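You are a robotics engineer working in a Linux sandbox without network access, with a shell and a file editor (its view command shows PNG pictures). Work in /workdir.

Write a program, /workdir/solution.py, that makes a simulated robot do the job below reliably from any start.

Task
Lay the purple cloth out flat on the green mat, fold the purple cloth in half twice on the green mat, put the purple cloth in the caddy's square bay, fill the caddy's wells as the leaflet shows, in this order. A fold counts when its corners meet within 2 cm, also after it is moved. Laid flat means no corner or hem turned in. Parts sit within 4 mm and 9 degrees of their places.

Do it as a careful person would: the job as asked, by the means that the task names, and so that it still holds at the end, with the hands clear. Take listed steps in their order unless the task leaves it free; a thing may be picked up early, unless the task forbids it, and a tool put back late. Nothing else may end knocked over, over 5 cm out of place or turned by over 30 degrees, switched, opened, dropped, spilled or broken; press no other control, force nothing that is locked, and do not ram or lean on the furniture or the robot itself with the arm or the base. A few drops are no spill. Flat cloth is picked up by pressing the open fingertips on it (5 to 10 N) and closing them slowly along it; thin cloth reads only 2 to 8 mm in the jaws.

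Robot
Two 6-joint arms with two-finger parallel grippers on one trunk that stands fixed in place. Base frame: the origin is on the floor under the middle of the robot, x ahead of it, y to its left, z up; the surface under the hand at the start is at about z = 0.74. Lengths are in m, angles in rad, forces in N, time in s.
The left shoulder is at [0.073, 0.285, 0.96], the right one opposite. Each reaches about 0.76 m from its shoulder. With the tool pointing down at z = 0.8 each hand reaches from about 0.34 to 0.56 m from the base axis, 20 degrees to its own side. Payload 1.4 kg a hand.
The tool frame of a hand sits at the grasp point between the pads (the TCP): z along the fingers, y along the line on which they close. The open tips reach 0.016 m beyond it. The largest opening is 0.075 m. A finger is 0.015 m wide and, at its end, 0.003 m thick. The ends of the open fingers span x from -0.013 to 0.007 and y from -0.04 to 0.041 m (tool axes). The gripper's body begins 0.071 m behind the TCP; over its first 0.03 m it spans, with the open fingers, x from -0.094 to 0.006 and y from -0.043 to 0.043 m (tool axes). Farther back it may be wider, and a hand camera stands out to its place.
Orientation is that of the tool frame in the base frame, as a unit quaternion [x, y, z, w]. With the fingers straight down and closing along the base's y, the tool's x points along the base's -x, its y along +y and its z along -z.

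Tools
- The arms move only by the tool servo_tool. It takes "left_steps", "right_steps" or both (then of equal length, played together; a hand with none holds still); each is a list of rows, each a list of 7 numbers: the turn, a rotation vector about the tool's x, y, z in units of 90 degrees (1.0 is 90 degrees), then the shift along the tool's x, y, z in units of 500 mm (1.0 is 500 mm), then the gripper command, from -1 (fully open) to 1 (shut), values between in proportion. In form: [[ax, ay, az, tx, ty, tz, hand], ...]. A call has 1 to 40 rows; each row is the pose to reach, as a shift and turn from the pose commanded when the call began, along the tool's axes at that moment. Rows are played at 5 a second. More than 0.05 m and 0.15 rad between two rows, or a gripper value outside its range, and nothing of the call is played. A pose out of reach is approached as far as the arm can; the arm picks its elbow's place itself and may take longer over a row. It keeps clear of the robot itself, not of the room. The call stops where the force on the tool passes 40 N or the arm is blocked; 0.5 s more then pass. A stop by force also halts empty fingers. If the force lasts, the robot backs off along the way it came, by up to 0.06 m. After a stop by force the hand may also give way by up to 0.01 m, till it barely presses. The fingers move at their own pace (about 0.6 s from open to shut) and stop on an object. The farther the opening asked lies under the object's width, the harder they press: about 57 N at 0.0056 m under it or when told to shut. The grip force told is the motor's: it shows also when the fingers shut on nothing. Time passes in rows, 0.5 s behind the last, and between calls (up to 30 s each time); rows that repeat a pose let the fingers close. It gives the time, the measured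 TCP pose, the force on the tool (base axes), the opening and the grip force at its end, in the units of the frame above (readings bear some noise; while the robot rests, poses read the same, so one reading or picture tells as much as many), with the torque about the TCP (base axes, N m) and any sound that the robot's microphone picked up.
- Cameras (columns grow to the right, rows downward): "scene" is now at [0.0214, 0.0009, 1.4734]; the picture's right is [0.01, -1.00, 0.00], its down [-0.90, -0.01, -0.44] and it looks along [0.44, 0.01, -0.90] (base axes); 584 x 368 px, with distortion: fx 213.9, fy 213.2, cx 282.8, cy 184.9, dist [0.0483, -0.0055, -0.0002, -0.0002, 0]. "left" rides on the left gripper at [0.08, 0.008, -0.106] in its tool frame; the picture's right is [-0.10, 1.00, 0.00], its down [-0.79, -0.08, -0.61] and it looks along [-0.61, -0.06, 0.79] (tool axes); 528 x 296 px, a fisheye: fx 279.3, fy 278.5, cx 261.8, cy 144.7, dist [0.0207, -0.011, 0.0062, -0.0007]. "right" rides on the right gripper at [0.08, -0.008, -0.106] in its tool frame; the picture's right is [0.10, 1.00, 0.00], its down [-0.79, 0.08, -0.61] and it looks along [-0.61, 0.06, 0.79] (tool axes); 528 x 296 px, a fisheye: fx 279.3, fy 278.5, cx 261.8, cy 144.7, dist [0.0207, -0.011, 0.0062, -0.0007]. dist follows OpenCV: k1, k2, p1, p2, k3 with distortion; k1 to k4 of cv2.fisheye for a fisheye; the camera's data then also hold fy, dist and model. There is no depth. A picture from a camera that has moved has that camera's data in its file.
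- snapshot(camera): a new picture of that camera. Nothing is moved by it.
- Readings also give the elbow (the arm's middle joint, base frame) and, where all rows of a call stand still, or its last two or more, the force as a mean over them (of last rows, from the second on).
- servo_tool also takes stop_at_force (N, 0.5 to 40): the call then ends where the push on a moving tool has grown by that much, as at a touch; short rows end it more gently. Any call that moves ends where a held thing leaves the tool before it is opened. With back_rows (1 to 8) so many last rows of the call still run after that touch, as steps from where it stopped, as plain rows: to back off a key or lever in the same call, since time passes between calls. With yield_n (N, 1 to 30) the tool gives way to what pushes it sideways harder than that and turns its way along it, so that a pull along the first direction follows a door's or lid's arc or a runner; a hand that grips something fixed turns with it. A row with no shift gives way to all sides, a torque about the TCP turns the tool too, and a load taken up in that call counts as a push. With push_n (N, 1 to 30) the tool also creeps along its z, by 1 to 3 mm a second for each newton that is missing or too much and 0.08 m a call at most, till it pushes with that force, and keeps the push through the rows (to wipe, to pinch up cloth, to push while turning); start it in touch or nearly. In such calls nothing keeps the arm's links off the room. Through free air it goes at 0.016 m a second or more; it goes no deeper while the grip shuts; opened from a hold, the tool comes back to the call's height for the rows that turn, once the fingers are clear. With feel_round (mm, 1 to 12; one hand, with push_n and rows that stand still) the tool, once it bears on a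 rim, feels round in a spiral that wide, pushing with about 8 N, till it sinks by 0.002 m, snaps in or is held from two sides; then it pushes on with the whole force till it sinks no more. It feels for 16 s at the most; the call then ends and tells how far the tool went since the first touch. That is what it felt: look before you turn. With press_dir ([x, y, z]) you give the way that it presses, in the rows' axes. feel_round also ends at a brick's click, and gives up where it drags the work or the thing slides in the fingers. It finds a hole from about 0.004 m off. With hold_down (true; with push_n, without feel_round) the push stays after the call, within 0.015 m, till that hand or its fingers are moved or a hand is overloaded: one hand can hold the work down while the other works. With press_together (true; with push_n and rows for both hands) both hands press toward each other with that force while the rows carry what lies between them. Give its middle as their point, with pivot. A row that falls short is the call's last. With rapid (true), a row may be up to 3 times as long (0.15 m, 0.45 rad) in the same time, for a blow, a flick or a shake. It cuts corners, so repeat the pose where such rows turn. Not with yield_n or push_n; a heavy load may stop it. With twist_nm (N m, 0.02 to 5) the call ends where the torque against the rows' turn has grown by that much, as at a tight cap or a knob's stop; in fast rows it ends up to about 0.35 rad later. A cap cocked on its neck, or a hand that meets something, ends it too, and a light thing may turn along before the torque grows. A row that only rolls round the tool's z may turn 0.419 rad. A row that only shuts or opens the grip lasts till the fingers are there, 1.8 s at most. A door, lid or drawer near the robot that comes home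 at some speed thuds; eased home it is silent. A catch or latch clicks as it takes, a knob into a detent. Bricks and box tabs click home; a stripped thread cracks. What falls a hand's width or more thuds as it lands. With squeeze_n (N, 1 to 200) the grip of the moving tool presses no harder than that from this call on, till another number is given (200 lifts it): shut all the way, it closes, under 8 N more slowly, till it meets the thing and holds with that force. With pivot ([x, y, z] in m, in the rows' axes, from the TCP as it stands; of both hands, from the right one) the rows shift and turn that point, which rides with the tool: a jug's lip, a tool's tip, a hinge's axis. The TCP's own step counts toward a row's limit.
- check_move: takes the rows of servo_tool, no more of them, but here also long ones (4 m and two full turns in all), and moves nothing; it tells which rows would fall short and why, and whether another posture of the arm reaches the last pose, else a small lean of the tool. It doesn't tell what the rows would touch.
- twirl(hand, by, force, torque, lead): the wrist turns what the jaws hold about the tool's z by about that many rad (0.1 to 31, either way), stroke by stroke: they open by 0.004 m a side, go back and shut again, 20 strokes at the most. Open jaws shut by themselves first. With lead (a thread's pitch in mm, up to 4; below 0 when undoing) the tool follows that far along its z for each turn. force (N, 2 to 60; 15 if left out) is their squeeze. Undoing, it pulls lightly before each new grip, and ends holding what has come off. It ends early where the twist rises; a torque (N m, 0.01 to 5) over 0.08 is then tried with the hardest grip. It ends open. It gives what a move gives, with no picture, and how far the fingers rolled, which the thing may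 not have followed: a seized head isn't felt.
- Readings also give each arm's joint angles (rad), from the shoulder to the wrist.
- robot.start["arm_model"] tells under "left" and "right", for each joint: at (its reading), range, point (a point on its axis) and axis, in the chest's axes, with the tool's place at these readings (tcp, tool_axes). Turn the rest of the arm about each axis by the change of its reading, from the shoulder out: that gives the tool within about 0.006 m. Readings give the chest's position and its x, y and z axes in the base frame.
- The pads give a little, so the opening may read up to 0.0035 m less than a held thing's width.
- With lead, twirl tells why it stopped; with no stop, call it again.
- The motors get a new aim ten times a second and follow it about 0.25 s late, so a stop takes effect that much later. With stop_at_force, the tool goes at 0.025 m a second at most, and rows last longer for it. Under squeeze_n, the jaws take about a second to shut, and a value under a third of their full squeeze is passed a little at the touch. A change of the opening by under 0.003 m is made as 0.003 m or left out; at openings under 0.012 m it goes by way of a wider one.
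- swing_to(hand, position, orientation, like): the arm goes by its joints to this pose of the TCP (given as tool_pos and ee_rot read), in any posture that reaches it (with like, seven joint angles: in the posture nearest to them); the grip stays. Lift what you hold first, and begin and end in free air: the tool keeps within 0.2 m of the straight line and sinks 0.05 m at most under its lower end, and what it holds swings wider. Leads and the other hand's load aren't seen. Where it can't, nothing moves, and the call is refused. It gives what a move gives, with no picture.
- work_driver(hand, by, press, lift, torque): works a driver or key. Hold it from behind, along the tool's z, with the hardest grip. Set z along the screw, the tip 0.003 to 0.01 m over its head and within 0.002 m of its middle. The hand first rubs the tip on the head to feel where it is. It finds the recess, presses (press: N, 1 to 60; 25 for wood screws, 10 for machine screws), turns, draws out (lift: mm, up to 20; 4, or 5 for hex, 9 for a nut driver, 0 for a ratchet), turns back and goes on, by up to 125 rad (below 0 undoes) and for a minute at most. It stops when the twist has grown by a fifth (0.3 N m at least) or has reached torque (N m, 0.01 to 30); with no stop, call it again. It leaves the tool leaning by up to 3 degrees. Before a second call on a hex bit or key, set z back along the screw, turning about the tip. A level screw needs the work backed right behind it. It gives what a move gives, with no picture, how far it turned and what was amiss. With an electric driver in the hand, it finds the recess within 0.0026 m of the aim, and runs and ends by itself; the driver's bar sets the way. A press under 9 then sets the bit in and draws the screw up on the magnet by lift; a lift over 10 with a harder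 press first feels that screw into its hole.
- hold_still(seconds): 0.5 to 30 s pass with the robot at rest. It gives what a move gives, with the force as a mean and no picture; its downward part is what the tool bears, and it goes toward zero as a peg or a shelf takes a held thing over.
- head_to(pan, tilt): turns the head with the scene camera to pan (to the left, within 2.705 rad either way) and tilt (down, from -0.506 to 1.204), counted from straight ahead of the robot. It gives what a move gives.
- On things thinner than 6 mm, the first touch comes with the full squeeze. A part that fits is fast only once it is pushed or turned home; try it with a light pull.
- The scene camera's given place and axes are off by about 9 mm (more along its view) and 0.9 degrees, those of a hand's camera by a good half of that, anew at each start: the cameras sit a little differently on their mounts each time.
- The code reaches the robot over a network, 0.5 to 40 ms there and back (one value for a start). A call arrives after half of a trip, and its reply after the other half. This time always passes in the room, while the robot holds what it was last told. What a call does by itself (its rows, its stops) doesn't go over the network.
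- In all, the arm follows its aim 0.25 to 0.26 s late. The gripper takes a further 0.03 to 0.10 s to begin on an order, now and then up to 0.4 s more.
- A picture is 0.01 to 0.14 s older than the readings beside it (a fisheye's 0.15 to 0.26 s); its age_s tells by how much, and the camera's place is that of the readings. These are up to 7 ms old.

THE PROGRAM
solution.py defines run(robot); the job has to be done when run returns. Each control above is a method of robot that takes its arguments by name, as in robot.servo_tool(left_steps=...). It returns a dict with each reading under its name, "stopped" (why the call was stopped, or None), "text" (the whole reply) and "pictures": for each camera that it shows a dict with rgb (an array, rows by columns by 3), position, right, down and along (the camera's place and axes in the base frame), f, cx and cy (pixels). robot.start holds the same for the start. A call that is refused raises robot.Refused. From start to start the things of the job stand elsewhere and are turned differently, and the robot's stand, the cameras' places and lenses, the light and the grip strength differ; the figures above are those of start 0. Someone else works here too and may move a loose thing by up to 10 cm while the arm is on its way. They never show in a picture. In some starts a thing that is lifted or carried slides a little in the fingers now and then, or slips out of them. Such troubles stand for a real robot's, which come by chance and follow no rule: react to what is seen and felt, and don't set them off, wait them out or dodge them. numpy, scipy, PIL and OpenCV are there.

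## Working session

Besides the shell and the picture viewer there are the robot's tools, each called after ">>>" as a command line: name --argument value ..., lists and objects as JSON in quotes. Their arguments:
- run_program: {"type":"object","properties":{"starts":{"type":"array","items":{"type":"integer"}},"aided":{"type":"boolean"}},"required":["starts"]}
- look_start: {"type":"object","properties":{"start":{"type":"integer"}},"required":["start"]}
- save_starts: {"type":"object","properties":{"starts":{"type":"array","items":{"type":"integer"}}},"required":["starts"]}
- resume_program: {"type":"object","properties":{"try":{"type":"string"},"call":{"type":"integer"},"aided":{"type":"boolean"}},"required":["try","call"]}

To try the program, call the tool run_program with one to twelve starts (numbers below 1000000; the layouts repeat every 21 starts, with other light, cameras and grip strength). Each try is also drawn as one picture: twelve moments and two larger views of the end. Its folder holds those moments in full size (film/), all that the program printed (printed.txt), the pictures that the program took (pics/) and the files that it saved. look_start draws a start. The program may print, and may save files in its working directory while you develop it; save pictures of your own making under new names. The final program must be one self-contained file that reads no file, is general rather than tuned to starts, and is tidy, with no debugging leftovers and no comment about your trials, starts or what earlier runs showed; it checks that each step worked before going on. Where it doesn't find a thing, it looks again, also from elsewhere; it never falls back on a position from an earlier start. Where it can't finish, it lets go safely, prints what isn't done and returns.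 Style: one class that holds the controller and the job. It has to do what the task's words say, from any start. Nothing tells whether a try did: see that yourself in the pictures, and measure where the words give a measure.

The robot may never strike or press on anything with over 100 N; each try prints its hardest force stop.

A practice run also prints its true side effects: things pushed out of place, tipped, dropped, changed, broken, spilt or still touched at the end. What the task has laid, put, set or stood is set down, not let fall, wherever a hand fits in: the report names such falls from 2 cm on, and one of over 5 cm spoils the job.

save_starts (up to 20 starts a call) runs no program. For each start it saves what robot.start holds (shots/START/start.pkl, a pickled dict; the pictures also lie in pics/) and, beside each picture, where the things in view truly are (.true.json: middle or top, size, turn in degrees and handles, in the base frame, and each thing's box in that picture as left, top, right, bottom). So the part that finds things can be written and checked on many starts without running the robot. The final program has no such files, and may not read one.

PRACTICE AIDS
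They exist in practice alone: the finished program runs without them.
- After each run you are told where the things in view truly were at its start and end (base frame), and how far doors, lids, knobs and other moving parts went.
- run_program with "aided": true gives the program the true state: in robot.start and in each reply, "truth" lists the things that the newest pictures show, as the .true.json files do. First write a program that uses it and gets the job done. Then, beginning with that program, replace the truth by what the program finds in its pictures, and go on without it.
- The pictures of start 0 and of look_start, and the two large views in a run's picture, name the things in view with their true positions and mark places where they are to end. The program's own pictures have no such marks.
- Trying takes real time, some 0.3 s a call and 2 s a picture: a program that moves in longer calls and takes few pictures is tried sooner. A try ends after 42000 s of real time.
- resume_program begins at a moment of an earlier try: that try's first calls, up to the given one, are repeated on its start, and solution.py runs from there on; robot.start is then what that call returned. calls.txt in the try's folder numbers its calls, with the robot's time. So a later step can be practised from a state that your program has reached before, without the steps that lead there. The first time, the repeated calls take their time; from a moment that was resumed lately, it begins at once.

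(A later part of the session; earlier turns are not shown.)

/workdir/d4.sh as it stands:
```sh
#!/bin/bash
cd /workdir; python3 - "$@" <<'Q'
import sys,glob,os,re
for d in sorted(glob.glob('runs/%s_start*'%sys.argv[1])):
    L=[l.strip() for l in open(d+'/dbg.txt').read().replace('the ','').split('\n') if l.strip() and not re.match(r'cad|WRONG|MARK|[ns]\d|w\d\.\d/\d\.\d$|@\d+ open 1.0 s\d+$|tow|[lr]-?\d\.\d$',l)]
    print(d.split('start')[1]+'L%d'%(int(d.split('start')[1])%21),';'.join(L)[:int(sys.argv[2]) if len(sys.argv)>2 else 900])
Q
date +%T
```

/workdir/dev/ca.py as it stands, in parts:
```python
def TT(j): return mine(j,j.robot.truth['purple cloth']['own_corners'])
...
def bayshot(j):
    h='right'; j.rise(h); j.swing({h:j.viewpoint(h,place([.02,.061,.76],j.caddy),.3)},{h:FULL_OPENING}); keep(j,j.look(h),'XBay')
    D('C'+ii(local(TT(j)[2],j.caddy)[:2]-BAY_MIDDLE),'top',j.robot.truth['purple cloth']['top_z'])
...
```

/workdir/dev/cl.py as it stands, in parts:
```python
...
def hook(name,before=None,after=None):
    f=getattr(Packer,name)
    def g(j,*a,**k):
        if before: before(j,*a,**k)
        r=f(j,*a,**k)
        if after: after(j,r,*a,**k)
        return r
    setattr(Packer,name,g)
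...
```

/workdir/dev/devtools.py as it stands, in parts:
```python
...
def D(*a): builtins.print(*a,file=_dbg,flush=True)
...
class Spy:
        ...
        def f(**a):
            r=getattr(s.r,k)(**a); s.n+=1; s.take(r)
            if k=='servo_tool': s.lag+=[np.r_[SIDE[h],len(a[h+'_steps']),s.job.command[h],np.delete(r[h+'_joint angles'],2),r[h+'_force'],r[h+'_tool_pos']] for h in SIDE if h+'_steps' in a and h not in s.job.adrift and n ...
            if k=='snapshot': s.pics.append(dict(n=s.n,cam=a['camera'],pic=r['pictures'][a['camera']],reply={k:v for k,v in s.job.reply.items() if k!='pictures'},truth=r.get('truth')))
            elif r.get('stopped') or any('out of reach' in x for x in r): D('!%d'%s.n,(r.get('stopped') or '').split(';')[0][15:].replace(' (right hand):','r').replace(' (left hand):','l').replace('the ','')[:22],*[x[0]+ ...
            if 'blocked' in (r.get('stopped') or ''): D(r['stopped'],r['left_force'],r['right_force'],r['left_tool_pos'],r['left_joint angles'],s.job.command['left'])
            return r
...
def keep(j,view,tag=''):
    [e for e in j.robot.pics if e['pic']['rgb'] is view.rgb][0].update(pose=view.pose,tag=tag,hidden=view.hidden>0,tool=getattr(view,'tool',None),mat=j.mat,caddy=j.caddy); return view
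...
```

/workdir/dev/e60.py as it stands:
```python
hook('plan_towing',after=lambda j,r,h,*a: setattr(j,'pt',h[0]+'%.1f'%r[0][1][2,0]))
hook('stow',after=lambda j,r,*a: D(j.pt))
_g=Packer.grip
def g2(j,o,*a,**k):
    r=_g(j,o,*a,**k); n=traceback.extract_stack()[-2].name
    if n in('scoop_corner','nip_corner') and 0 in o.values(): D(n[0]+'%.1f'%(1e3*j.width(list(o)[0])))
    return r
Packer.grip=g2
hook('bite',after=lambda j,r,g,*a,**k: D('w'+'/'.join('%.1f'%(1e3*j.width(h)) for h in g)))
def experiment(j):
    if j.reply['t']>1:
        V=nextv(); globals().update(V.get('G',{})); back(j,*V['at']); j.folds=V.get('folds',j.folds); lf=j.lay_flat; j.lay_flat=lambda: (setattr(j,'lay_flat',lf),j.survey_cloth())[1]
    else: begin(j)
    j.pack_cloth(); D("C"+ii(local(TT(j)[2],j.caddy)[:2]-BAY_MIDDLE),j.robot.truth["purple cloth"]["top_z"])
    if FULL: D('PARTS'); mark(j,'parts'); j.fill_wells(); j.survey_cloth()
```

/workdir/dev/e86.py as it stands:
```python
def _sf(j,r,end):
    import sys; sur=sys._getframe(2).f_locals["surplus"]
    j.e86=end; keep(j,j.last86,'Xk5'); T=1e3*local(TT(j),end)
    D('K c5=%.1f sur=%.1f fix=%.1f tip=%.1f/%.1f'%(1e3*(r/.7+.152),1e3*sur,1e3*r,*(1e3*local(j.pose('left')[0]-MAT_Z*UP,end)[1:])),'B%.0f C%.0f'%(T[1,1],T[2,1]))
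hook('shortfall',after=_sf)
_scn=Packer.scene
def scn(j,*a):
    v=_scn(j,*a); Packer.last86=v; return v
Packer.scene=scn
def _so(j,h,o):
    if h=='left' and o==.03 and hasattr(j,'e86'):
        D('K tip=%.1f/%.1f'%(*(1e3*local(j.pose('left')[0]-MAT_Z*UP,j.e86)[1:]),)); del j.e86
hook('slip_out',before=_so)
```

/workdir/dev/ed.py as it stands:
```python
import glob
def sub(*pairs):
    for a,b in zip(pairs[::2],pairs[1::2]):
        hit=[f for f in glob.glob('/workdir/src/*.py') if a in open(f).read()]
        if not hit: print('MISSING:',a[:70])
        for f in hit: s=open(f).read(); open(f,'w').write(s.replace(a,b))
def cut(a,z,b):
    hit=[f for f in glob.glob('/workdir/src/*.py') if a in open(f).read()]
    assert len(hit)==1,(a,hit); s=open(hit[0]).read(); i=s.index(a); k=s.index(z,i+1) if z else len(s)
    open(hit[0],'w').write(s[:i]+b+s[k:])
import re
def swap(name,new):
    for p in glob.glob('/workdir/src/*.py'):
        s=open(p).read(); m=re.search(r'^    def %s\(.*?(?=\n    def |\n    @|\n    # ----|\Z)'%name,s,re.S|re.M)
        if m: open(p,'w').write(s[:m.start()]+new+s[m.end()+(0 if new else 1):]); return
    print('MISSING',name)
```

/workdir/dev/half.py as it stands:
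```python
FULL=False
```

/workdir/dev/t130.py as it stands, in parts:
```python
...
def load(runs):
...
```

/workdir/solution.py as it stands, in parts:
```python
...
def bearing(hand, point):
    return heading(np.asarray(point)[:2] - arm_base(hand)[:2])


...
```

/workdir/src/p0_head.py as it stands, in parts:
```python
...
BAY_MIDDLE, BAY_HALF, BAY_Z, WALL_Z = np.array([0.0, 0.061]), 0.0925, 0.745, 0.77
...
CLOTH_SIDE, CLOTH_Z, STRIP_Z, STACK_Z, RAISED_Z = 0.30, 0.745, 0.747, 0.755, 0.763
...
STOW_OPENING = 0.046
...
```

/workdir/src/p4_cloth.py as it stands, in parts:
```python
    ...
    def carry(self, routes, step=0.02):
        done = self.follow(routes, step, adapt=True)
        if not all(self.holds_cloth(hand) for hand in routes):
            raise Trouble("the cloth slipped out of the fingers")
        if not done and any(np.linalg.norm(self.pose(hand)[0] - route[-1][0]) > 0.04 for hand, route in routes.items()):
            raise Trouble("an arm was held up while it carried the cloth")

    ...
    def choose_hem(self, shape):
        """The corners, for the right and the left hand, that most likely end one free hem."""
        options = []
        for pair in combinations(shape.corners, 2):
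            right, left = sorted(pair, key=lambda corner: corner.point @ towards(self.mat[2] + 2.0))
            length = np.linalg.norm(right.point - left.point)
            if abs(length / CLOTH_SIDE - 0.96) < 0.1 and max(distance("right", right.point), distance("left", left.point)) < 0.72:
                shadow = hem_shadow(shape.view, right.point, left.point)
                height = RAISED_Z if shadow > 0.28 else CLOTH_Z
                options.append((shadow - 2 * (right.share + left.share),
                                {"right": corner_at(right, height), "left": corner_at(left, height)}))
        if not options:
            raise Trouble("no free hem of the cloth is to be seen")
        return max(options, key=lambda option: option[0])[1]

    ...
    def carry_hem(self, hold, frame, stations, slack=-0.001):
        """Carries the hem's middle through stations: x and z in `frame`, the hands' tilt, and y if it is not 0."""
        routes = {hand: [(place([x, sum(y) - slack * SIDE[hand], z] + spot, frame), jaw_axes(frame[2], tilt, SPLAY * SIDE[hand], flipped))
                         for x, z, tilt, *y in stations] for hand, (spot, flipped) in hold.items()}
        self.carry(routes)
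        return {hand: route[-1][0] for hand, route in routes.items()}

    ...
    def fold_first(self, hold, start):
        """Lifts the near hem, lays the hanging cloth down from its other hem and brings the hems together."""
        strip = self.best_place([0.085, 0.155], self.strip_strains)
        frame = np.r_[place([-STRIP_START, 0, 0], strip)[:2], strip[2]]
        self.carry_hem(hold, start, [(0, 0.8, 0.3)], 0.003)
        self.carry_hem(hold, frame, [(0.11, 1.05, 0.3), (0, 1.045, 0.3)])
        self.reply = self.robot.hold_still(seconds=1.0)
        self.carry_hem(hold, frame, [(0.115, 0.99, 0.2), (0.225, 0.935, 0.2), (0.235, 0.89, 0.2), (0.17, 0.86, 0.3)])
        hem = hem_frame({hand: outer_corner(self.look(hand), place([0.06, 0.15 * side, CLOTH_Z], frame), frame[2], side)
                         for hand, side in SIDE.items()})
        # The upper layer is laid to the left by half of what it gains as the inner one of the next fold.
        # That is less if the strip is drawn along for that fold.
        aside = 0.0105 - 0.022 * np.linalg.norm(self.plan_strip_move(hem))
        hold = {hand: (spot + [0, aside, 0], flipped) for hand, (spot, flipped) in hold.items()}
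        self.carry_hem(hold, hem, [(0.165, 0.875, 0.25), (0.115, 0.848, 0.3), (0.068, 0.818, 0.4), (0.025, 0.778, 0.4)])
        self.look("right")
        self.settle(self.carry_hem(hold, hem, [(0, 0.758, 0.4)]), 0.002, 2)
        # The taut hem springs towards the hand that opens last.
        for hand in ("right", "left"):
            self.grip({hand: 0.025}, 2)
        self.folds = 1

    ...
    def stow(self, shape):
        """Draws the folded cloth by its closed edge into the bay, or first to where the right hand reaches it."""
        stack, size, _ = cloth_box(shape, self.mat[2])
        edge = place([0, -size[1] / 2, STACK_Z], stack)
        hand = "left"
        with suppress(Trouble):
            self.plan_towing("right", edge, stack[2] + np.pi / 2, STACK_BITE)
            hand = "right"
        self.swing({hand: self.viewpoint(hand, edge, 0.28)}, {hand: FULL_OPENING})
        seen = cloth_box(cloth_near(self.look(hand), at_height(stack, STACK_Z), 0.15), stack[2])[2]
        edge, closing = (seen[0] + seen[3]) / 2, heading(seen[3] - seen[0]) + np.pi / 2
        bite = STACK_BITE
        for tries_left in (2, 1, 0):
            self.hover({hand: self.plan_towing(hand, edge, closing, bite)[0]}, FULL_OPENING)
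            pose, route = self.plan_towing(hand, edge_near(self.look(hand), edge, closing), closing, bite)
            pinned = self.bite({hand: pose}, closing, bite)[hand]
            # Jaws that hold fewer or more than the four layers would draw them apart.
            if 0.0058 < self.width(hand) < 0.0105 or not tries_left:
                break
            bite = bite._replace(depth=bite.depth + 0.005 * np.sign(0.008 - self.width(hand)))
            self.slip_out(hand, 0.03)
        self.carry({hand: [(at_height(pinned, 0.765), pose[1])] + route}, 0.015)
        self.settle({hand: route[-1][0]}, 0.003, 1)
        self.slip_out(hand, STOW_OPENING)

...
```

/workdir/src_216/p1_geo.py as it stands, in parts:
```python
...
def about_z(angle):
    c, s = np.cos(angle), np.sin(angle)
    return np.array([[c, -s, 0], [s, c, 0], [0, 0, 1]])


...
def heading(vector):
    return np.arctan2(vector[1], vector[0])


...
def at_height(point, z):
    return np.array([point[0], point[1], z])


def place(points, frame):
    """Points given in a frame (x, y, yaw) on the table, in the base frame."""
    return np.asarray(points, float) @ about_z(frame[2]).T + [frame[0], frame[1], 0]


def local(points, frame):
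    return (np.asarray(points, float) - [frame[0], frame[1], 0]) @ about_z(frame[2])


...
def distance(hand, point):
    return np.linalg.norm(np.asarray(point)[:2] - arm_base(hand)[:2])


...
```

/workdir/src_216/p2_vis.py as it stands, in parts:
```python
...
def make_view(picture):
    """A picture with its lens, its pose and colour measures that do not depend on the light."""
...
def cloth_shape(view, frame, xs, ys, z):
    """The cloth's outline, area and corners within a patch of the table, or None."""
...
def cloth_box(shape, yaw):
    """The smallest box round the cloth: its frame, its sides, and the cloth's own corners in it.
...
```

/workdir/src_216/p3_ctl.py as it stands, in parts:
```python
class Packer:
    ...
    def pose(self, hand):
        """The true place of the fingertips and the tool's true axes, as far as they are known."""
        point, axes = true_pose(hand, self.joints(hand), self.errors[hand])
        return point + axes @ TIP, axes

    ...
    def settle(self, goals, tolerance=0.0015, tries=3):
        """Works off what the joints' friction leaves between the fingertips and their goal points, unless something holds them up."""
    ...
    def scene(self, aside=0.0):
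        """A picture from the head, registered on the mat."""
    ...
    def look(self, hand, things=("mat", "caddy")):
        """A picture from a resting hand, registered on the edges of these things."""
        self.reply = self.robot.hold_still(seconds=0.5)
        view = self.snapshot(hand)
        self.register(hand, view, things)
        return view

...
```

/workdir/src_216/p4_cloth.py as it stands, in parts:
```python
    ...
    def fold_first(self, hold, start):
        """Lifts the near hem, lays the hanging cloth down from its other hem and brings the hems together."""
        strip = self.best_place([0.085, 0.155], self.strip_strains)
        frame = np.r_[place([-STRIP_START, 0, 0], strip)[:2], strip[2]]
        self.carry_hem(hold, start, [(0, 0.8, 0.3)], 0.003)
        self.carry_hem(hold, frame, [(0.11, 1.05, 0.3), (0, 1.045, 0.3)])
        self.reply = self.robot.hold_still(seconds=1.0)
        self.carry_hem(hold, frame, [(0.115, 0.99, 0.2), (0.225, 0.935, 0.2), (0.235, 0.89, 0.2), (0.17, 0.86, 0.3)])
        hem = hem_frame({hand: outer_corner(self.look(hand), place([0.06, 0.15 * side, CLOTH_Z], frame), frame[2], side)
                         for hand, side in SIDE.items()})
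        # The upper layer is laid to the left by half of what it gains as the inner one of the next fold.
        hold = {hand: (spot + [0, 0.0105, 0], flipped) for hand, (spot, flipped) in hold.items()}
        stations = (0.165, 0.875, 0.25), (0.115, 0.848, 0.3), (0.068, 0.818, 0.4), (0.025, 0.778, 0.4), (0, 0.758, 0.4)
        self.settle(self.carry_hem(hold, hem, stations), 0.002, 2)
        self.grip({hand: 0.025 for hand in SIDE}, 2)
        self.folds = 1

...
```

```bash
cd /workdir && python3 - <<'Q'
import sys; sys.path.insert(0,'dev')
from ed import *
sub('aside = 0.0105 - 0.022 * np.linalg.norm','aside = 0.009 - 0.02 * np.linalg.norm',
'''        self.carry_hem(hold, hem, [(0.165, 0.875, 0.25), (0.115, 0.848, 0.3), (0.068, 0.818, 0.4), (0.025, 0.778, 0.4)])
        self.look("right")
        self.settle(self.carry_hem(hold, hem, [(0, 0.758, 0.4)]), 0.002, 2)
''','''        stations = (0.165, 0.875, 0.25), (0.115, 0.848, 0.3), (0.068, 0.818, 0.4), (0.025, 0.778, 0.4), (0, 0.758, 0.4)
        self.settle(self.carry_hem(hold, hem, stations), 0.002, 2)
''','''                height = RAISED_Z if shadow > 0.28 else CLOTH_Z
                options.append((shadow - 2 * (right.share + left.share),''','''                height, bonus = (RAISED_Z, 0.2) if shadow > 0.18 else (CLOTH_Z, 0)
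                options.append((shadow + bonus - 2 * (right.share + left.share),''',
'0.0058 < self.width','0.0068 < self.width')
Q
grep -n "def towing_track" -A32 src/p1_geo.py; cat dev/e65.py; cd dev; cat > t139.py <<'Q'
import sys,glob,pickle,cv2,numpy as np,re
exec(''.join(open(f).read() for f in sorted(glob.glob('/workdir/src/p[012]*.py'))))
np.set_printoptions(precision=2,suppress=True,linewidth=200)
R=[]
for r in sys.argv[1].split(','):
 for d in sorted(glob.glob('/workdir/runs/%s_*'%r)):
  try: L=pickle.load(open(d+'/log.pkl','rb'))
  except Exception: continue
  E=[e for e in L if e.get('tag')=='Xc2']
  if len(E)<2: continue
  t=open(d+'/dbg.txt').read().split('PARTS')[0]; s=int(d.split('start')[1]); w=float(re.findall(r'^w(\S+)$',t,re.M)[-1].split('/')[0]); pt=re.findall(r'^r(-?\d\.\d)$',t,re.M)
  cad=E[1]['caddy']; bay=np.r_[place(at_height(BAY_MIDDLE,0),cad)[:2],cad[2]]; row=dict(run=int(r),s=s,L=s%21,w=w,lean=float(pt[-1]) if pt else 0,dist=distance('right',bay))
  for k,e in zip('01',E):
    v=make_view(e['pic']); v.pose=e['pose']; sh=cloth_shape(v,e['mat'],np.arange(-.36,.36,.002),np.arange(-.72,.4,.002),.758); f,z,c=cloth_box(sh,bay[2]); c=local(c,bay)
    P=1e3*local([x for x in e['truth'] if x['name']=='purple cloth'][0]['own_corners'],bay); row['P'+k]=P
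    row['x'+k],row['y'+k]=1e3*local(at_height(f,0),bay)[:2]; row['yaw'+k]=np.degrees(f[2]-bay[2]); row['sx'+k],row['sy'+k]=1e3*z; row['e'+k]=np.degrees(heading(c[3]-c[0]))
    row['top'+k]=1e3*[x for x in e['truth'] if x['name']=='purple cloth'][0]['top_z']-740
    A,B,C,Dd=P[:,:2]
    for n,q in (('B',B-C),('AD',A-Dd),('m',(A+Dd-B-C)/2)): row[n+'x'+k],row[n+'y'+k]=q
  for n in 'Bx By ADx ADy mx my yaw'.split(): row['i'+n]=row[n+'1']-row[n+'0']
  R.append(row)
pickle.dump(R,open('stow.pkl','wb'))
Q
python3 t139.py 217,218,220,221,224,225; cat > t140.py <<'Q'
import pickle,numpy as np
R=[r for r in pickle.load(open('stow.pkl','rb')) if r['w']>7]; g=lambda k:np.array([r[k] for r in R]); print(len(R))
K='w lean dist x0 y0 yaw0 e0 sx0 sy0 top0 Bx0 By0 ADx0 ADy0 mx0 my0 x1 y1 yaw1 iyaw e1 sx1 sy1 top1 imx imy iADy'.split()
print(' '.join('%s %.1f±%.1f'%(k,g(k).mean(),g(k).std()) for k in K))
for t in 'imx imy iADx iADy iBy yaw1 x1'.split():
    print(t,'%.1f'%g(t).std(),':',*['%s %.2f'%(k,c) for c,k in sorted([(np.corrcoef(g(t),g(k))[0,1],k) for k in K if k!=t],key=lambda a:-abs(a[0]))[:8]])
for L in range(21):
    s=g('L')==L
    if s.any(): print(L,s.sum(),*['%s %.0f'%(k,g(k)[s].mean()) for k in('x0','y0','yaw0')],'d%.2f'%g('dist')[s].mean(),*['%s %s'%(k,np.round(g(k)[s]).astype(int)) for k in('yaw1','imx','imy')])
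Q
python3 t140.py
```

```text
66:def towing_track(start, trailing, end, oversteer):
67-    """Stations (x, y, heading of the tail) for towing the folded cloth down the y axis so that it arrives straight."""
68-    head, track = at_height(start, 0), []
69-    tail = head + TOWED_LENGTH * towards(trailing)
70-    for y in np.linspace(start[1], end[1], 16)[1:]:
71-        most = 0.8 * abs(head[1] - y)
72-        head = np.array([np.clip(end[0] - oversteer * (tail[0] - end[0]), head[0] - most, head[0] + most), y, 0])
73-        tail = head + TOWED_LENGTH * unit(tail - head)
74-        track.append((head[0], y, heading(tail - head)))
75-    return track
76-
77-
78-def tool_axes(facing, lean=0.0, roll=0.0):
79-    """Fingers down, rolled about the vertical, then leaning their tips towards `facing`."""
80-    return about_z(facing) @ about_y(-lean) @ about_z(roll) @ DOWN
81-
82-
83-def jaw_axes(closing, tilt=0.0, lean=0.0, flipped=False):
84-    """Fingers down and closing along the heading `closing`, their tips tilted that way and leaning across it."""
85-    return about_z(closing - np.pi / 2) @ about_x(tilt) @ about_y(-lean) @ about_z(np.pi * flipped) @ DOWN
86-
87-
88-def holding_pose(foot, height, facing, lean):
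89-    """The fingertips' pose with the pads round an upright part, this high over its foot."""
90-    axes = tool_axes(facing, lean)
91-    return foot + height * UP + axes @ [0.003, 0, 0.01], axes
92-
93-
94-def between(start, end, share):
95-    return (start[0] + share * (end[0] - start[0]),
96-            start[1] @ turn(share * turn_of(start[1].T @ end[1])))
97-
98-
def step(j,t):
    j.snapshot('scene'); T=TT(j); T=T-T[2]
    if t: d=np.round(1e3*(T-j.T9)@about_z(j.mat[2])).astype(int); D(t,*['%d/%d'%tuple(d[i,:2]) for i in(0,1,3)])
    j.T9=T
hook('bite',before=lambda j,*a: j.folds==2 and step(j,''),after=lambda j,*a: j.folds==2 and step(j,'b'))
hook('slip_out',before=lambda j,h,o: o==STOW_OPENING and step(j,'t'))
70
w 8.4±0.5 lean -0.4±0.1 dist 0.5±0.1 x0 -123.0±42.9 y0 486.4±108.3 yaw0 2.6±3.7 e0 7.7±3.8 sx0 159.4±3.2 sy0 153.8±3.3 top0 39.8±4.4 Bx0 -1.1±4.3 By0 8.0±3.9 ADx0 1.5±5.8 ADy0 5.4±5.8 mx0 3.2±4.7 my0 0.2±3.3 x1 3.3±6.8 y1 -1.4±3.7 yaw1 2.2±4.6 iyaw -0.4±3.9 e1 4.2±5.4 sx1 168.1±6.7 sy1 164.1±4.8 top1 40.1±1.9 imx -4.3±4.1 imy -0.1±4.0 iADy 1.5±3.3
imx 4.1 : imy 0.70 yaw1 -0.49 e1 -0.44 x1 0.43 top0 -0.41 iyaw -0.36 lean 0.34 ADy0 0.30
imy 4.0 : imx 0.70 lean 0.52 x1 0.49 yaw1 -0.41 dist -0.41 ADy0 0.37 e1 -0.35 yaw0 -0.35
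iADx 3.7 : ADx0 -0.64 y0 -0.36 lean -0.33 yaw0 0.28 e0 0.28 yaw1 0.23 x1 -0.23 sy1 -0.23
iADy 3.3 : sx0 0.26 sy0 -0.21 ADy0 -0.18 By0 -0.18 ADx0 -0.18 top1 0.16 iyaw -0.15 imx 0.15
iBy 3.0 : Bx0 -0.33 imy 0.31 dist -0.22 e1 0.17 yaw1 0.16 imx 0.16 sy0 -0.15 ADx0 -0.14
yaw1 4.6 : e1 0.91 x1 -0.72 iyaw 0.62 yaw0 0.57 imx -0.49 e0 0.49 lean -0.45 imy -0.41
x1 6.8 : yaw1 -0.72 lean 0.70 e1 -0.61 yaw0 -0.51 imy 0.49 dist -0.48 y0 0.46 imx 0.43
0 6 x0 -44 y0 483 yaw0 4 d0.46 yaw1 [ 3 -4  3  0  1  1] imx [-1  3 -6 -1  2 -2] imy [ 4  4 -2  1  1  2]
1 5 x0 -131 y0 596 yaw0 1 d0.47 yaw1 [ 1  0  0 -4 -2] imx [ -2 -12   0  -6  -5] imy [ 8 -4  4  4 -2]
2 2 x0 -138 y0 352 yaw0 4 d0.54 yaw1 [6 5] imx [-9 -4] imy [0 3]
3 3 x0 -146 y0 363 yaw0 8 d0.56 yaw1 [9 5 8] imx [-10  -3  -7] imy [-6  5 -7]
4 2 x0 -140 y0 359 yaw0 8 d0.49 yaw1 [7 6] imx [ -4 -11] imy [ 1 -8]
5 2 x0 -136 y0 364 yaw0 9 d0.59 yaw1 [6 0] imx [-5 -5] imy [-7 -2]
6 5 x0 -146 y0 594 yaw0 0 d0.43 yaw1 [ 5 -3 -1 -5  0] imx [-8 -3  2 -1 -3] imy [5 5 5 6 6]
7 2 x0 -112 y0 359 yaw0 4 d0.57 yaw1 [2 1] imx [-6 -2] imy [-1  0]
8 1 x0 -159 y0 353 yaw0 6 d0.49 yaw1 [12] imx [-9] imy [-3]
9 3 x0 -18 y0 360 yaw0 -2 d0.61 yaw1 [-1 -4 -2] imx [-13   0  -4] imy [-10   4   1]
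10 2 x0 -150 y0 359 yaw0 5 d0.52 yaw1 [ 5 -6] imx [-13   1] imy [-7  5]
11 6 x0 -158 y0 563 yaw0 2 d0.58 yaw1 [ 4  4 11  2  6 10] imx [ -5 -11  -1  -5  -3 -12] imy [-3 -3  4  2  3 -4]
12 5 x0 -145 y0 596 yaw0 0 d0.45 yaw1 [-2 -6 -5  0  0] imx [ 0 -1  2  0 -3] imy [ 1  3  4 -1  2]
13 3 x0 -150 y0 598 yaw0 1 d0.54 yaw1 [ 1 -2  0] imx [-3 -4 -2] imy [ 0 -1  0]
14 3 x0 -143 y0 355 yaw0 4 d0.56 yaw1 [5 2 4] imx [-5 -1 -2] imy [-3  1  4]
15 2 x0 -151 y0 362 yaw0 8 d0.54 yaw1 [13 12] imx [ -6 -14] imy [ 0 -8]
16 4 x0 -145 y0 558 yaw0 3 d0.54 yaw1 [3 1 1 0] imx [ 0 -5 -4  5] imy [ 1 -2  1  1]
17 3 x0 -132 y0 356 yaw0 6 d0.52 yaw1 [ 7  0 12] imx [-8 -6 -4] imy [-7 -3 -1]
18 5 x0 -119 y0 593 yaw0 1 d0.45 yaw1 [2 0 4 3 6] imx [-5 -1 -8 -8 -7] imy [ 1  2 -3  2 -1]
19 3 x0 -28 y0 365 yaw0 -6 d0.64 yaw1 [-6 -4  0] imx [ -7   1 -11] imy [-3  3 -4]
20 3 x0 -149 y0 598 yaw0 0 d0.56 yaw1 [5 2 5] imx [-8 -3 -3] imy [-1 -3 -4]
```

```bash
cd /workdir && sed -n 86,98p runs/225_start644/calls.txt | cut -c1-250; python3 - <<'Q'
import numpy as np
np.set_printoptions(precision=3,suppress=True,linewidth=200)
for d in ('225_start644','223_start602','222_start591'):
    L=np.load('/workdir/runs/%s/lag.npy'%d); R=L[L[:,0]<0]; 
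    i=np.where((R[:,-1]<.775))[0]
    print(d)
    for r in R[i][5:18]: print(int(r[1]),r[8:14],r[14:17],r[17:])
Q
```

```text
86 152.9 s servo_tool
87 153.8 s servo_tool
88 154.5 s servo_tool
89 155.2 s servo_tool
90 156.0 s servo_tool
91 156.7 s servo_tool
92 159.2 s servo_tool
93 160.0 s servo_tool
94 160.7 s servo_tool
95 162.1 s servo_tool
96 167.0 s servo_tool
97 168.5 s hold_still
98 173.6 s servo_tool
225_start644
1 [ 0.984  0.979  1.269  0.504  1.419 -0.609] [-0.4 -1.5  4.9] [0.351 0.138 0.763]
1 [ 0.984  0.981  1.269  0.504  1.419 -0.609] [-1.3 -3.5  6.3] [0.351 0.138 0.762]
1 [ 0.984  0.981  1.269  0.503  1.419 -0.607] [-1.8 -1.5  8.6] [0.351 0.138 0.762]
7 [ 0.972  1.019  1.187  0.581  1.412 -0.614] [-6.9 -5.3  9.3] [0.356 0.137 0.762]
2 [0.855 1.168 0.89  0.632 1.707 0.609] [-1.  -0.9  4.3] [0.44  0.14  0.769]
1 [0.855 1.168 0.892 0.628 1.705 0.607] [-2.7 -2.3  5. ] [0.44  0.14  0.768]
1 [0.855 1.168 0.892 0.627 1.705 0.609] [-1.7 -1.4  5.2] [0.44  0.14  0.768]
1 [0.853 1.169 0.892 0.625 1.705 0.609] [0.5 0.3 6.3] [0.44  0.14  0.768]
1 [0.853 1.169 0.894 0.623 1.707 0.609] [-4.5 -2.9  6.6] [0.44  0.14  0.767]
1 [0.853 1.169 0.895 0.621 1.705 0.609] [-1.3 -2.7  8.1] [0.44  0.14  0.767]
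10 [0.866 1.216 0.824 0.562 1.634 0.674] [ 0.9 -1.7  8.1] [0.441 0.174 0.769]
1 [0.864 1.216 0.826 0.546 1.635 0.67 ] [-1.9 -6.  11.6] [0.444 0.175 0.77 ]
223_start602
1 [ 0.967  0.97   1.286  0.51   1.4   -0.661] [-2.7 -2.7  6.2] [0.355 0.131 0.762]
1 [ 0.969  0.97   1.286  0.51   1.4   -0.661] [-1.6 -1.7  6.7] [0.355 0.131 0.762]
1 [ 0.967  0.97   1.286  0.51   1.4   -0.661] [-2.8 -3.4  6.5] [0.355 0.131 0.762]
1 [ 0.969  0.972  1.286  0.508  1.4   -0.661] [-3.  -3.5  9.6] [0.355 0.131 0.762]
7 [ 0.96   1.011  1.201  0.593  1.393 -0.667] [-8.4 -6.9 14. ] [0.358 0.13  0.762]
222_start591
1 [ 0.897  1.042  1.168  0.497  1.414 -0.445] [-2.6 -3.6  6.7] [0.394 0.131 0.759]
1 [ 0.899  1.044  1.168  0.497  1.414 -0.445] [-2.  -3.2  8.4] [0.394 0.131 0.759]
7 [ 0.881  1.079  1.091  0.565  1.384 -0.457] [-7.  -4.5 10.1] [0.4   0.13  0.759]
```

```bash
cd /workdir && ./mk.sh dev/cl.py dev/pa.py dev/ca.py dev/half.py dev/e60.py dev/e86.py
```

```text
NO ATTR last86 2227
NO ATTR pt 2211
```

>>> run_program --starts '[650,651,652,653,655,657,658,660,661,662,666,669]' --aided true

```text
start 650: the program ran to its end; ended at 277 s after 167 calls; force stops 0; side effects: none; picture: runs/226_start650/film.png
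truly, at the start (base frame, m): purple cloth middle [0.516, -0.191, 0.749], its own corners [[0.617, -0.229, 0.762], [0.333, -0.183, 0.766], [0.389, -0.181, 0.748], [0.674, -0.124, 0.743]], 43% lying open; green mat top [0.511, 0.104, 0.741], turned -79.0 degrees; caddy's square bay top [0.631, -0.36, 0.745], turned -79.0 degrees; wax tin middle [0.493, -0.434, 0.76], turned -71.0 degrees; chrome paste tin middle [0.487, -0.528, 0.76], turned -114.0 degrees; alloy polish bottle middle [0.471, -0.35, 0.782], turned 72.0 degrees; touch-up paint bottle middle [0.429, -0.458, 0.77], turned 133.0 degrees; visor spray bottle middle [0.402, -0.535, 0.785], turned 51.0 degrees; saddle soap bottle middle [0.359, -0.311, 0.78], turned 93.0 degrees; spoke brush middle [0.479, -0.604, 0.777], turned 114.0 degrees
truly, at the end (base frame, m):

start 651: the program ran to its end; ended at 292 s after 180 calls; force stops 0; side effects: none; picture: runs/226_start651/film.png
truly, at the start (base frame, m): purple cloth middle [0.394, -0.103, 0.749], its own corners [[0.497, -0.137, 0.762], [0.211, -0.103, 0.766], [0.267, -0.099, 0.748], [0.549, -0.03, 0.743]], 43% lying open; green mat top [0.376, 0.191, 0.741], turned -77.0 degrees; caddy's square bay top [0.517, -0.268, 0.745], turned -77.0 degrees; wax tin middle [0.315, -0.39, 0.76], turned 96.0 degrees; chrome paste tin middle [0.383, -0.455, 0.76], turned -109.0 degrees; alloy polish bottle middle [0.378, -0.337, 0.782], turned -143.0 degrees; touch-up paint bottle middle [0.245, -0.412, 0.77], turned -130.0 degrees; visor spray bottle middle [0.303, -0.475, 0.785], turned 6.0 degrees; saddle soap bottle middle [0.279, -0.33, 0.78], turned 141.0 degrees; spoke brush middle [0.24, -0.201, 0.777], turned -31.0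 degrees
truly, at the end (base frame, m):

start 652: the program ran to its end; ended at 280 s after 174 calls; force stops 0; side effects: none; picture: runs/226_start652/film.png
truly, at the start (base frame, m): purple cloth middle [0.424, -0.208, 0.749], its own corners [[0.522, -0.254, 0.762], [0.242, -0.185, 0.766], [0.299, -0.187, 0.748], [0.587, -0.154, 0.743]], 43% lying open; green mat top [0.443, 0.086, 0.741], turned -84.0 degrees; caddy's square bay top [0.526, -0.386, 0.745], turned -84.0 degrees; wax tin middle [0.265, -0.42, 0.76], turned 27.0 degrees; chrome paste tin middle [0.364, -0.424, 0.76], turned 151.0 degrees; alloy polish bottle middle [0.278, -0.541, 0.782], turned 158.0 degrees; touch-up paint bottle middle [0.348, -0.5, 0.77], turned -160.0 degrees; visor spray bottle middle [0.312, -0.651, 0.785], turned 32.0 degrees; saddle soap bottle middle [0.374, -0.335, 0.78], turned 28.0 degrees; spoke brush middle [0.405, -0.608, 0.777], turned 71.0 degrees; caddy middle [0.532, -0.446, 0.755], turned -84.0 degrees
truly, at the end (base frame, m):

start 653: the program ran to its end; ended at 286 s after 186 calls; force stops 0; side effects: none; picture: runs/226_start653/film.png
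truly, at the start (base frame, m): purple cloth middle [0.501, 0.01, 0.749], its own corners [[0.594, -0.045, 0.762], [0.322, 0.05, 0.766], [0.378, 0.042, 0.748], [0.668, 0.048, 0.743]], 43% lying open; green mat top [0.548, 0.301, 0.741], turned -89.0 degrees; caddy's square bay top [0.585, -0.177, 0.745], turned -89.0 degrees; wax tin middle [0.412, -0.128, 0.76], turned -57.0 degrees; chrome paste tin middle [0.372, -0.392, 0.76], turned -126.0 degrees; alloy polish bottle middle [0.427, -0.319, 0.782], turned -61.0 degrees; touch-up paint bottle middle [0.361, -0.295, 0.77], turned 110.0 degrees; visor spray bottle middle [0.364, -0.221, 0.785], turned -42.0 degrees; saddle soap bottle middle [0.31, -0.083, 0.78], turned 64.0 degrees; spoke brush middle [0.422, -0.212, 0.777], turned 42.0 degrees
truly, at the end (base frame, m):

start 655: the program ran to its end; ended at 302 s after 182 calls; force stops 0; side effects: none; picture: runs/226_start655/film.png
truly, at the start (base frame, m): purple cloth middle [0.485, 0.067, 0.749], its own corners [[0.561, -0.01, 0.762], [0.322, 0.151, 0.766], [0.375, 0.129, 0.748], [0.656, 0.061, 0.743]], 43% lying open; green mat top [0.604, 0.336, 0.741], turned -104.0 degrees; caddy's square bay top [0.519, -0.136, 0.745], turned -104.0 degrees; wax tin middle [0.35, -0.135, 0.76], turned 37.0 degrees; chrome paste tin middle [0.296, -0.302, 0.76], turned -45.0 degrees; alloy polish bottle middle [0.336, -0.237, 0.782], turned -118.0 degrees; touch-up paint bottle middle [0.283, -0.121, 0.77], turned 80.0 degrees; visor spray bottle middle [0.225, -0.309, 0.785], turned 80.0 degrees; saddle soap bottle middle [0.289, -0.025, 0.78], turned -131.0 degrees; spoke brush middle [0.202, -0.25, 0.777], turned 137.0 degrees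; caddy middle [0.504, -0.195, 0.755], turned -104.0 degrees
truly, at the end (base frame, m):

start 657: the program ran to its end; ended at 286 s after 174 calls; force stops 0; side effects: none; picture: runs/226_start657/film.png
truly, at the start (base frame, m): purple cloth middle [0.402, -0.211, 0.749], its own corners [[0.491, -0.272, 0.762], [0.225, -0.161, 0.766], [0.281, -0.172, 0.748], [0.571, -0.183, 0.743]], 43% lying open; green mat top [0.465, 0.076, 0.741], turned -92.0 degrees; caddy's square bay top [0.475, -0.403, 0.745], turned -92.0 degrees; wax tin middle [0.285, -0.437, 0.76], turned 117.0 degrees; chrome paste tin middle [0.298, -0.593, 0.76], turned 167.0 degrees; alloy polish bottle middle [0.216, -0.639, 0.782], turned -40.0 degrees; touch-up paint bottle middle [0.237, -0.309, 0.77], turned 69.0 degrees; visor spray bottle middle [0.25, -0.529, 0.785], turned 114.0 degrees; saddle soap bottle middle [0.312, -0.524, 0.78], turned -96.0 degrees; spoke brush middle [0.217, -0.38, 0.777], turned -76.0 degrees; caddy middle [0.473, -0.464, 0.755], turned -92.0 degrees; polishing kit leaflet middle [0.704, -0.385, 0.873], turned -90.0 degrees
truly, at the end (base frame, m):

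start 658: the program ran to its end; ended at 312 s after 201 calls; force stops 0; side effects: none; picture: runs/226_start658/film.png
truly, at the start (base frame, m): purple cloth middle [0.459, 0.081, 0.749], its own corners [[0.562, 0.047, 0.762], [0.276, 0.082, 0.766], [0.332, 0.086, 0.748], [0.614, 0.154, 0.743]], 43% lying open; green mat top [0.442, 0.375, 0.741], turned -77.0 degrees; caddy's square bay top [0.582, -0.084, 0.745], turned -77.0 degrees; wax tin middle [0.43, -0.119, 0.76], turned -78.0 degrees; chrome paste tin middle [0.496, -0.331, 0.76], turned -81.0 degrees; alloy polish bottle middle [0.392, -0.057, 0.782], turned 8.0 degrees; touch-up paint bottle middle [0.318, -0.111, 0.77], turned 51.0 degrees; visor spray bottle middle [0.422, -0.281, 0.785], turned -30.0 degrees; saddle soap bottle middle [0.37, -0.153, 0.78], turned 107.0 degrees; spoke brush middle [0.39, -0.361, 0.777], turned -106.0 degrees; caddy middle [0.596, -0.143, 0.755], turned -77.0 degrees
truly, at the end (base frame, m):

start 660: the program ran to its end; ended at 313 s after 189 calls; force stops 0; side effects: none; picture: runs/226_start660/film.png
truly, at the start (base frame, m): purple cloth middle [0.444, 0.077, 0.749], its own corners [[0.552, 0.077, 0.762], [0.27, 0.02, 0.766], [0.322, 0.042, 0.748], [0.568, 0.195, 0.743]], 43% lying open; green mat top [0.335, 0.351, 0.741], turned -58.0 degrees; caddy's square bay top [0.612, -0.041, 0.745], turned -58.0 degrees; wax tin middle [0.456, -0.142, 0.76], turned 160.0 degrees; chrome paste tin middle [0.543, -0.28, 0.76], turned -63.0 degrees; alloy polish bottle middle [0.486, -0.214, 0.782], turned 154.0 degrees; touch-up paint bottle middle [0.546, -0.206, 0.77], turned -146.0 degrees; visor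 spray bottle middle [0.487, -0.337, 0.785], turned -43.0 degrees; saddle soap bottle middle [0.374, -0.101, 0.78], turned -163.0 degrees; spoke brush middle [0.415, -0.217, 0.777], turned 168.0 degrees
truly, at the end (base frame, m):

start 661: the program ran to its end; ended at 286 s after 176 calls; force stops 0; side effects: none; picture: runs/226_start661/film.png
truly, at the start (base frame, m): purple cloth middle [0.482, 0.069, 0.749], its own corners [[0.571, 0.008, 0.762], [0.306, 0.12, 0.766], [0.362, 0.109, 0.748], [0.652, 0.096, 0.743]], 43% lying open; green mat top [0.548, 0.356, 0.741], turned -93.0 degrees; caddy's square bay top [0.554, -0.123, 0.745], turned -93.0 degrees; wax tin middle [0.314, -0.125, 0.76], turned -27.0 degrees; chrome paste tin middle [0.35, -0.248, 0.76], turned -39.0 degrees; alloy polish bottle middle [0.312, -0.05, 0.782], turned 32.0 degrees; touch-up paint bottle middle [0.354, -0.328, 0.77], turned 153.0 degrees; visor spray bottle middle [0.404, -0.327, 0.785], turned -62.0 degrees; saddle soap bottle middle [0.417, -0.05, 0.78], turned 150.0 degrees; spoke brush middle [0.394, -0.154, 0.777], turned 117.0 degrees; caddy middle [0.551, -0.184, 0.755], turned -93.0 degrees; polishing kit leaflet middle [0.779, -0.16, 0.873], turned -96.0 degrees
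truly, at the end (base frame, m):

start 662: the program ran to its end; ended at 297 s after 175 calls; force stops 0; side effects: none; picture: runs/226_start662/film.png
truly, at the start (base frame, m): purple cloth middle [0.531, -0.209, 0.749], its own corners [[0.628, -0.255, 0.762], [0.349, -0.187, 0.766], [0.405, -0.189, 0.748], [0.693, -0.155, 0.743]], 43% lying open; green mat top [0.549, 0.085, 0.741], turned -83.0 degrees; caddy's square bay top [0.633, -0.387, 0.745], turned -83.0 degrees; wax tin middle [0.412, -0.489, 0.76], turned 68.0 degrees; chrome paste tin middle [0.462, -0.358, 0.76], turned -9.0 degrees; alloy polish bottle middle [0.499, -0.573, 0.782], turned 27.0 degrees; touch-up paint bottle middle [0.444, -0.639, 0.77], turned 32.0 degrees; visor spray bottle middle [0.435, -0.583, 0.785], turned -165.0 degrees; saddle soap bottle middle [0.396, -0.343, 0.78], turned -105.0 degrees; spoke brush middle [0.495, -0.501, 0.777], turned 171.0 degrees
truly, at the end (base frame, m):

start 666: the program ran to its end; ended at 307 s after 186 calls; force stops 0; side effects: none; picture: runs/226_start666/film.png
truly, at the start (base frame, m): purple cloth middle [0.52, 0.054, 0.749], its own corners [[0.604, -0.013, 0.762], [0.348, 0.118, 0.766], [0.402, 0.103, 0.748], [0.69, 0.069, 0.743]], 43% lying open; green mat top [0.606, 0.336, 0.741], turned -97.0 degrees; caddy's square bay top [0.577, -0.143, 0.745], turned -97.0 degrees; wax tin middle [0.334, -0.17, 0.76], turned -175.0 degrees; chrome paste tin middle [0.393, -0.343, 0.76], turned -31.0 degrees; alloy polish bottle middle [0.401, -0.262, 0.782], turned 119.0 degrees; touch-up paint bottle middle [0.326, -0.303, 0.77], turned -99.0 degrees; visor spray bottle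 middle [0.313, -0.243, 0.785], turned 140.0 degrees; saddle soap bottle middle [0.358, -0.074, 0.78], turned 42.0 degrees; spoke brush middle [0.417, -0.145, 0.777], turned -44.0 degrees; caddy middle [0.57, -0.203, 0.755], turned -97.0 degrees
truly, at the end (base frame, m):

start 669: the program ran to its end; ended at 327 s after 205 calls; force stops 0; side effects: none; picture: runs/226_start669/film.png
truly, at the start (base frame, m): purple cloth middle [0.41, -0.176, 0.749], its own corners [[0.506, -0.225, 0.762], [0.229, -0.147, 0.766], [0.286, -0.151, 0.748], [0.575, -0.128, 0.743]], 43% lying open; green mat top [0.439, 0.117, 0.741], turned -85.0 degrees; caddy's square bay top [0.506, -0.357, 0.745], turned -85.0 degrees; wax tin middle [0.338, -0.324, 0.76], turned -78.0 degrees; chrome paste tin middle [0.366, -0.425, 0.76], turned -81.0 degrees; alloy polish bottle middle [0.303, -0.437, 0.782], turned -162.0 degrees; touch-up paint bottle middle [0.307, -0.499, 0.77], turned 20.0 degrees; visor spray bottle middle [0.368, -0.494, 0.785], turned -38.0 degrees; saddle soap bottle middle [0.232, -0.352, 0.78], turned 24.0 degrees; spoke brush middle [0.323, -0.565, 0.777], turned 166.0 degrees; caddy middle [0.511, -0.418, 0.755], turned -85.0 degrees
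truly, at the end (base frame, m):
```

```bash
cd /workdir && ./d4.sh 226 500 | sed 's/ fix=[^ ]* tip=[^;]*//; s/K tip=[^;]*;//'; cd dev; python3 t130.py 226
```

```text
650L20 @106 A0/9 B-4/6;w5.0;K c5=152.5 sur=2.2;@137 A2/-4 B-2/6 D3/-9 M16;w8.5;@162 A-4/-2 B-3/8 D-2/-15 M23;C(-84 66) 0.778
651L0 @108 A-2/12 B-3/6;w6.2;K c5=153.4 sur=4.4;@150 A-1/10 B-1/9 D2/5 M10;w7.3;@175 A-4/17 B0/10 D3/10 M17;C(-72 62) 0.779
652L1 @110 A2/12 B3/6;w7.7;K c5=153.0 sur=4.8;@143 A6/11 B3/6 D-5/-2 M17;w7.9;@169 A-4/18 B4/10 D-6/7 M18;C(-55 67) 0.781
653L2 @110 A1/10 B-3/6;w5.2;K c5=154.8 sur=3.3;@153 A10/8 B-1/2 D8/-3 M13;w8.1;@181 A9/11 B-2/1 D6/-3 M15;C(-65 73) 0.785
655L4 @112 A-9/13 B0/8;w7.3;K c5=156.6 sur=5.7;@153 A-8/1 B-1/9 D-2/3 M11;w8.6;@177 A-9/9 B-2/9 D-2/5 M13;C(-83 64) 0.778
657L6 @110 A3/10 B-2/7;w6.2;K c5=153.0 sur=3.1;@144 A6/8 B-2/5 D-3/-1 M13;w7.7;@169 A1/12 B0/6 D2/1 M12;C(-63 73) 0.78
658L7 !53 3l held thing left too;w8.8;@100 open 0.97 s288;@133 A1/12 B-2/7;w6.4;K c5=150.9 sur=4.5;@172 A4/9 B1/8 D1/5 M10;w8.8;@196 A-2/10 B0/5 D-4/-2 M12;C(-85 59) 0.779
660L9 w4.4;@91 open 0.93 s267 NOTFLAT;@121 A10/7 B0/3;w7.5;K c5=153.1 sur=0.7;@160 A11/4 B5/6 D3/2 M12;w7.5;@184 A7/14 B3/9 D1/5 M16;C(-81 70) 0.781
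661L10 @107 A8/8 B-1/4;w6.7;K c5=151.9 sur=0.5;@146 A9/15 B0/5 D-3/1 M18;w8.9;@171 A2/19 B0/6 D-3/3 M19;C(-86 49) 0.782
662L11 @107 A-7/14 B-2/10;w4.2;K c5=164.3 sur=7.3;@144 A-7/1 B-1/8 D-3/-6 M14;w8.0;@170 A-13/-5 B2/6 D-8/-11 M20;C(-74 68) 0.781
666L15 @79 open 0.99 s293;@112 A4/7 B-3/4;w6.2;K c5=156.0 sur=2.4;@152 A8/8 B-2/-1 D-1/-12 M22;w8.6;@181 A3/11 B-4/-7 D-14/-16 M32;C(-71 61) 0.783
669L18 @79 open 0.85 s214 NOTFLAT;@134 A2/11 B-4/6;w8.2;K c5=153.8 sur=4.5;@175 A7/11 B-4/3 D-3/-4 M18;w8.2;@200 A2/15 B-3/-1 D-1/5 M17;C(-69 64) 0.782
16:07:03
notow 4 f1 [-0.5 11.2 -1.2  7.2] [3.9 1.9 2.6 1.6]
 mat [ 1.8  4.  -0.5  6.2 -2.  -4.5 15. ] [5.3 5.9 2.1 1.1 3.  3.2 1.6]
 bay [-5.   5.8  0.8  7.5 -3.5 -4.5 18.2] [5.  9.5 2.6 1.7 3.8 8.9 4. ]
 inc [-6.8  1.8  1.2  1.2 -1.5  0.   3.2] [1.9 4.8 1.5 2.2 4.1 6.  3.3]
tow 8 f1 [ 1.9 10.  -2.   5.5] [5.5 2.2 1.4 1.6]
 mat [ 5.   8.2 -0.4  5.1  0.6 -0.4 14.2] [6.1 4.  2.4 3.4 3.5 5.4 4.2]
 bay [ 1.  13.2 -1.   4.  -1.8  0.9 17.6] [5.5 3.3 2.1 5.5 5.6 7.5 5.8]
 inc [-4.   5.  -0.6 -1.1 -2.4  1.2  3.4] [2.1 2.8 1.1 2.8 4.5 4.7 3.3]
```

```bash
cd /workdir/dev && python3 - <<'Q'
s=open('t139.py').read()
s=s.replace("  R.append(row)","""  k=re.findall(r'w(\\S+)\\n(?:tow(\\d+).*\\n)?K c5=(\\S+) sur=(\\S+) fix=(\\S+)',t)
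  if len(k)!=1: continue
  row.update(ws=float(k[0][0]),tow=float(k[0][1] or 0),c5=float(k[0][2]),sur=float(k[0][3]),myaw=np.degrees(e['mat'][2]))
  Cw=place(row['P0'][2]/1e3,bay); row.update(dl=1e3*distance('left',Cw),bl=np.degrees(bearing('left',Cw)-bay[2]),br=np.degrees(bearing('right',bay)-bay[2])); row['dist']*=1e3
  f=re.findall(r'^@\\d+ A(\\S+)/(\\S+) B(\\S+)/(\\S+)$',t,re.M)[-1]; row.update(zip(('fAx','fAy','fBx','fBy'),map(float,f)))
  for k in '01': row['sum'+k]=row['By'+k]+row['ADy'+k]; row['M'+k]=cdist(row['P'+k][:,:2],row['P'+k][:,:2]).max()
  R.append(row)""")
open('t139.py','w').write(s)
Q
python3 t139.py 217,218,220,221,224,225,226; diff <(sed -n '/def fold_second/,/def slip_out/p' ../runs/218_start493/solution.py) <(sed -n '/def fold_second/,/def slip_out/p' ../solution.py); diff <(grep -A3 "^SECOND_FOLD" ../runs/218_start493/solution.py) <(grep -A3 "^SECOND_FOLD" ../solution.py); diff <(sed -n '1,/development harness/p' ../runs/217_start483/solution.py) <(sed -n '1,/development harness/p' ../runs/218_start493/solution.py) | head -30; cat > t141.py <<'Q'
import pickle,numpy as np,sys
R=[r for r in pickle.load(open('stow.pkl','rb')) if r['w']>7 and r['run']>=int(sys.argv[1])]; g=lambda k:np.array([r[k] for r in R],float); print(len(R))
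def fit(t,K):
    X=np.c_[np.ones(len(R)),np.array([g(k)-g(k).mean() for k in K]).reshape(len(K),len(R)).T]; b=np.linalg.lstsq(X,g(t),rcond=None)[0]; h=np.diag(X@np.linalg.pinv(X)); return b,np.sqrt(np.mean(((g(t)-X@b)/(1-h))**2))
F='tow dist ws c5 sur myaw dl bl br'.split(); print(*['%s %.1f±%.1f'%(k,g(k).mean(),g(k).std()) for k in F])
for t in 'mx0 mx1 my0 my1 ADx0 ADx1 ADy0 ADy1 By0 By1 sum0 sum1 Bx0 imx imy M0 M1'.split():
    K=[]; b,e0=fit(t,K); e=e0
    while True:
        c=min((fit(t,K+[k])[1],k) for k in F if k not in K)
        if c[0]>e*.985: break
        e=c[0]; K.append(c[1])
    b=fit(t,K)[0]; print(t,'%.1f sd %.1f->%.1f'%(b[0],e0,e),*['%s %.3f'%x for x in zip(K,b[1:])])
Q
python3 t141.py 220
```

```text
20a21,23
>         # The farther the strip was drawn, the more its upper layers fall back once they are let go.
>         allowance = np.array([0.028, 0.036]) * (np.linalg.norm(move) - 0.11)
>         first[0] += allowance[0]
23c26
<         span += self.shortfall(end, surplus)
---
>         span += allowance[1] + self.shortfall(end)
58
tow 66.9±67.4 dist 513.6±60.1 ws 6.6±1.0 c5 154.9±3.4 sur 5.4±3.2 myaw 5.4±10.2 dl 255.4±48.9 bl -15.1±14.6 br -3.5±15.9
mx0 2.2 sd 4.7->4.7
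mx1 -1.5 sd 5.6->5.6
my0 -0.3 sd 3.3->2.9 tow 0.031 dist -0.019
my1 0.5 sd 5.4->5.2 ws 1.695
ADx0 2.3 sd 6.3->6.3
ADx1 -1.6 sd 5.4->5.0 sur -0.678
ADy0 6.2 sd 6.3->4.1 sur -1.548 c5 0.680 dist -0.028
ADy1 8.1 sd 6.4->4.5 sur -1.563 c5 0.575 dist -0.017
By0 7.7 sd 4.0->2.5 sur 1.076 c5 -0.260
By1 7.0 sd 5.1->4.1 sur 1.103 c5 -0.394
sum0 13.9 sd 4.5->4.3 dist -0.024
sum1 15.0 sd 4.6->4.4 sur -0.382 dist -0.018
Bx0 -0.6 sd 4.4->4.2 bl -0.110
imx -3.7 sd 3.8->3.8
imy 0.8 sd 3.8->3.7 dist -0.021
M0 13.7 sd 4.1->4.1
M1 15.3 sd 4.3->4.3
```

```bash
cd /workdir && cat > dev/e91.py <<'Q'
def bayc(j,t):
    keep(j,j.scene(),'Xj'); T=np.round(1e3*(local(TT(j),j.caddy)-[*BAY_MIDDLE,BAY_Z])).astype(int)
    D('J'+t,*['%s%d/%d/%d'%(n,*T[i]) for n,i in zip('CBAD',(2,1,0,3))],'M%d'%round(cdist(T[:,:2],T[:,:2]).max()))
def _jog(j,h,o):
    if o!=STOW_OPENING or h!='right': return
    tip,axes=j.pose(h); bayc(j,'0'); R=about_z(j.caddy[2])
    for k,(x,y,a) in enumerate(((-.008,.02,.04),(-.016,.04,.08),(-.016,.025,.08))):
        j.carry({h:[(tip+R@[x,y,0],about_z(a)@axes)]},0.008); bayc(j,str(k+1))
hook('slip_out',before=_jog,after=lambda j,r,h,o: o==STOW_OPENING and (bayc(j,'end'),bayshot(j)))
Q
./mk.sh dev/cl.py dev/pa.py dev/ca.py dev/half.py dev/e60.py dev/e86.py dev/e91.py; echo "[dict(n=s,at=('226_start%d'%s,c)) for s,c in ((666,152),(650,137),(661,146))]" > dev/variant.txt; echo 0 > dev/count.txt; cd dev; python3 - <<'Q'
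import pickle,numpy as np
R=pickle.load(open('stow.pkl','rb'))
for k in '01':
    Z=np.array([r['P'+k][:,2] for r in R]); print(Z.mean(0),Z.std(0))
Q
```

```text
NO ATTR last86 2227
NO ATTR pt 2211
[756.21686747 752.26506024 744.44578313 763.12048193] [1.35369368 1.77046953 0.86780449 2.4267465 ]
[762.08433735 757.14457831 748.84337349 768.77108434] [6.32494549 5.29180437 3.90082453 5.68728301]
```

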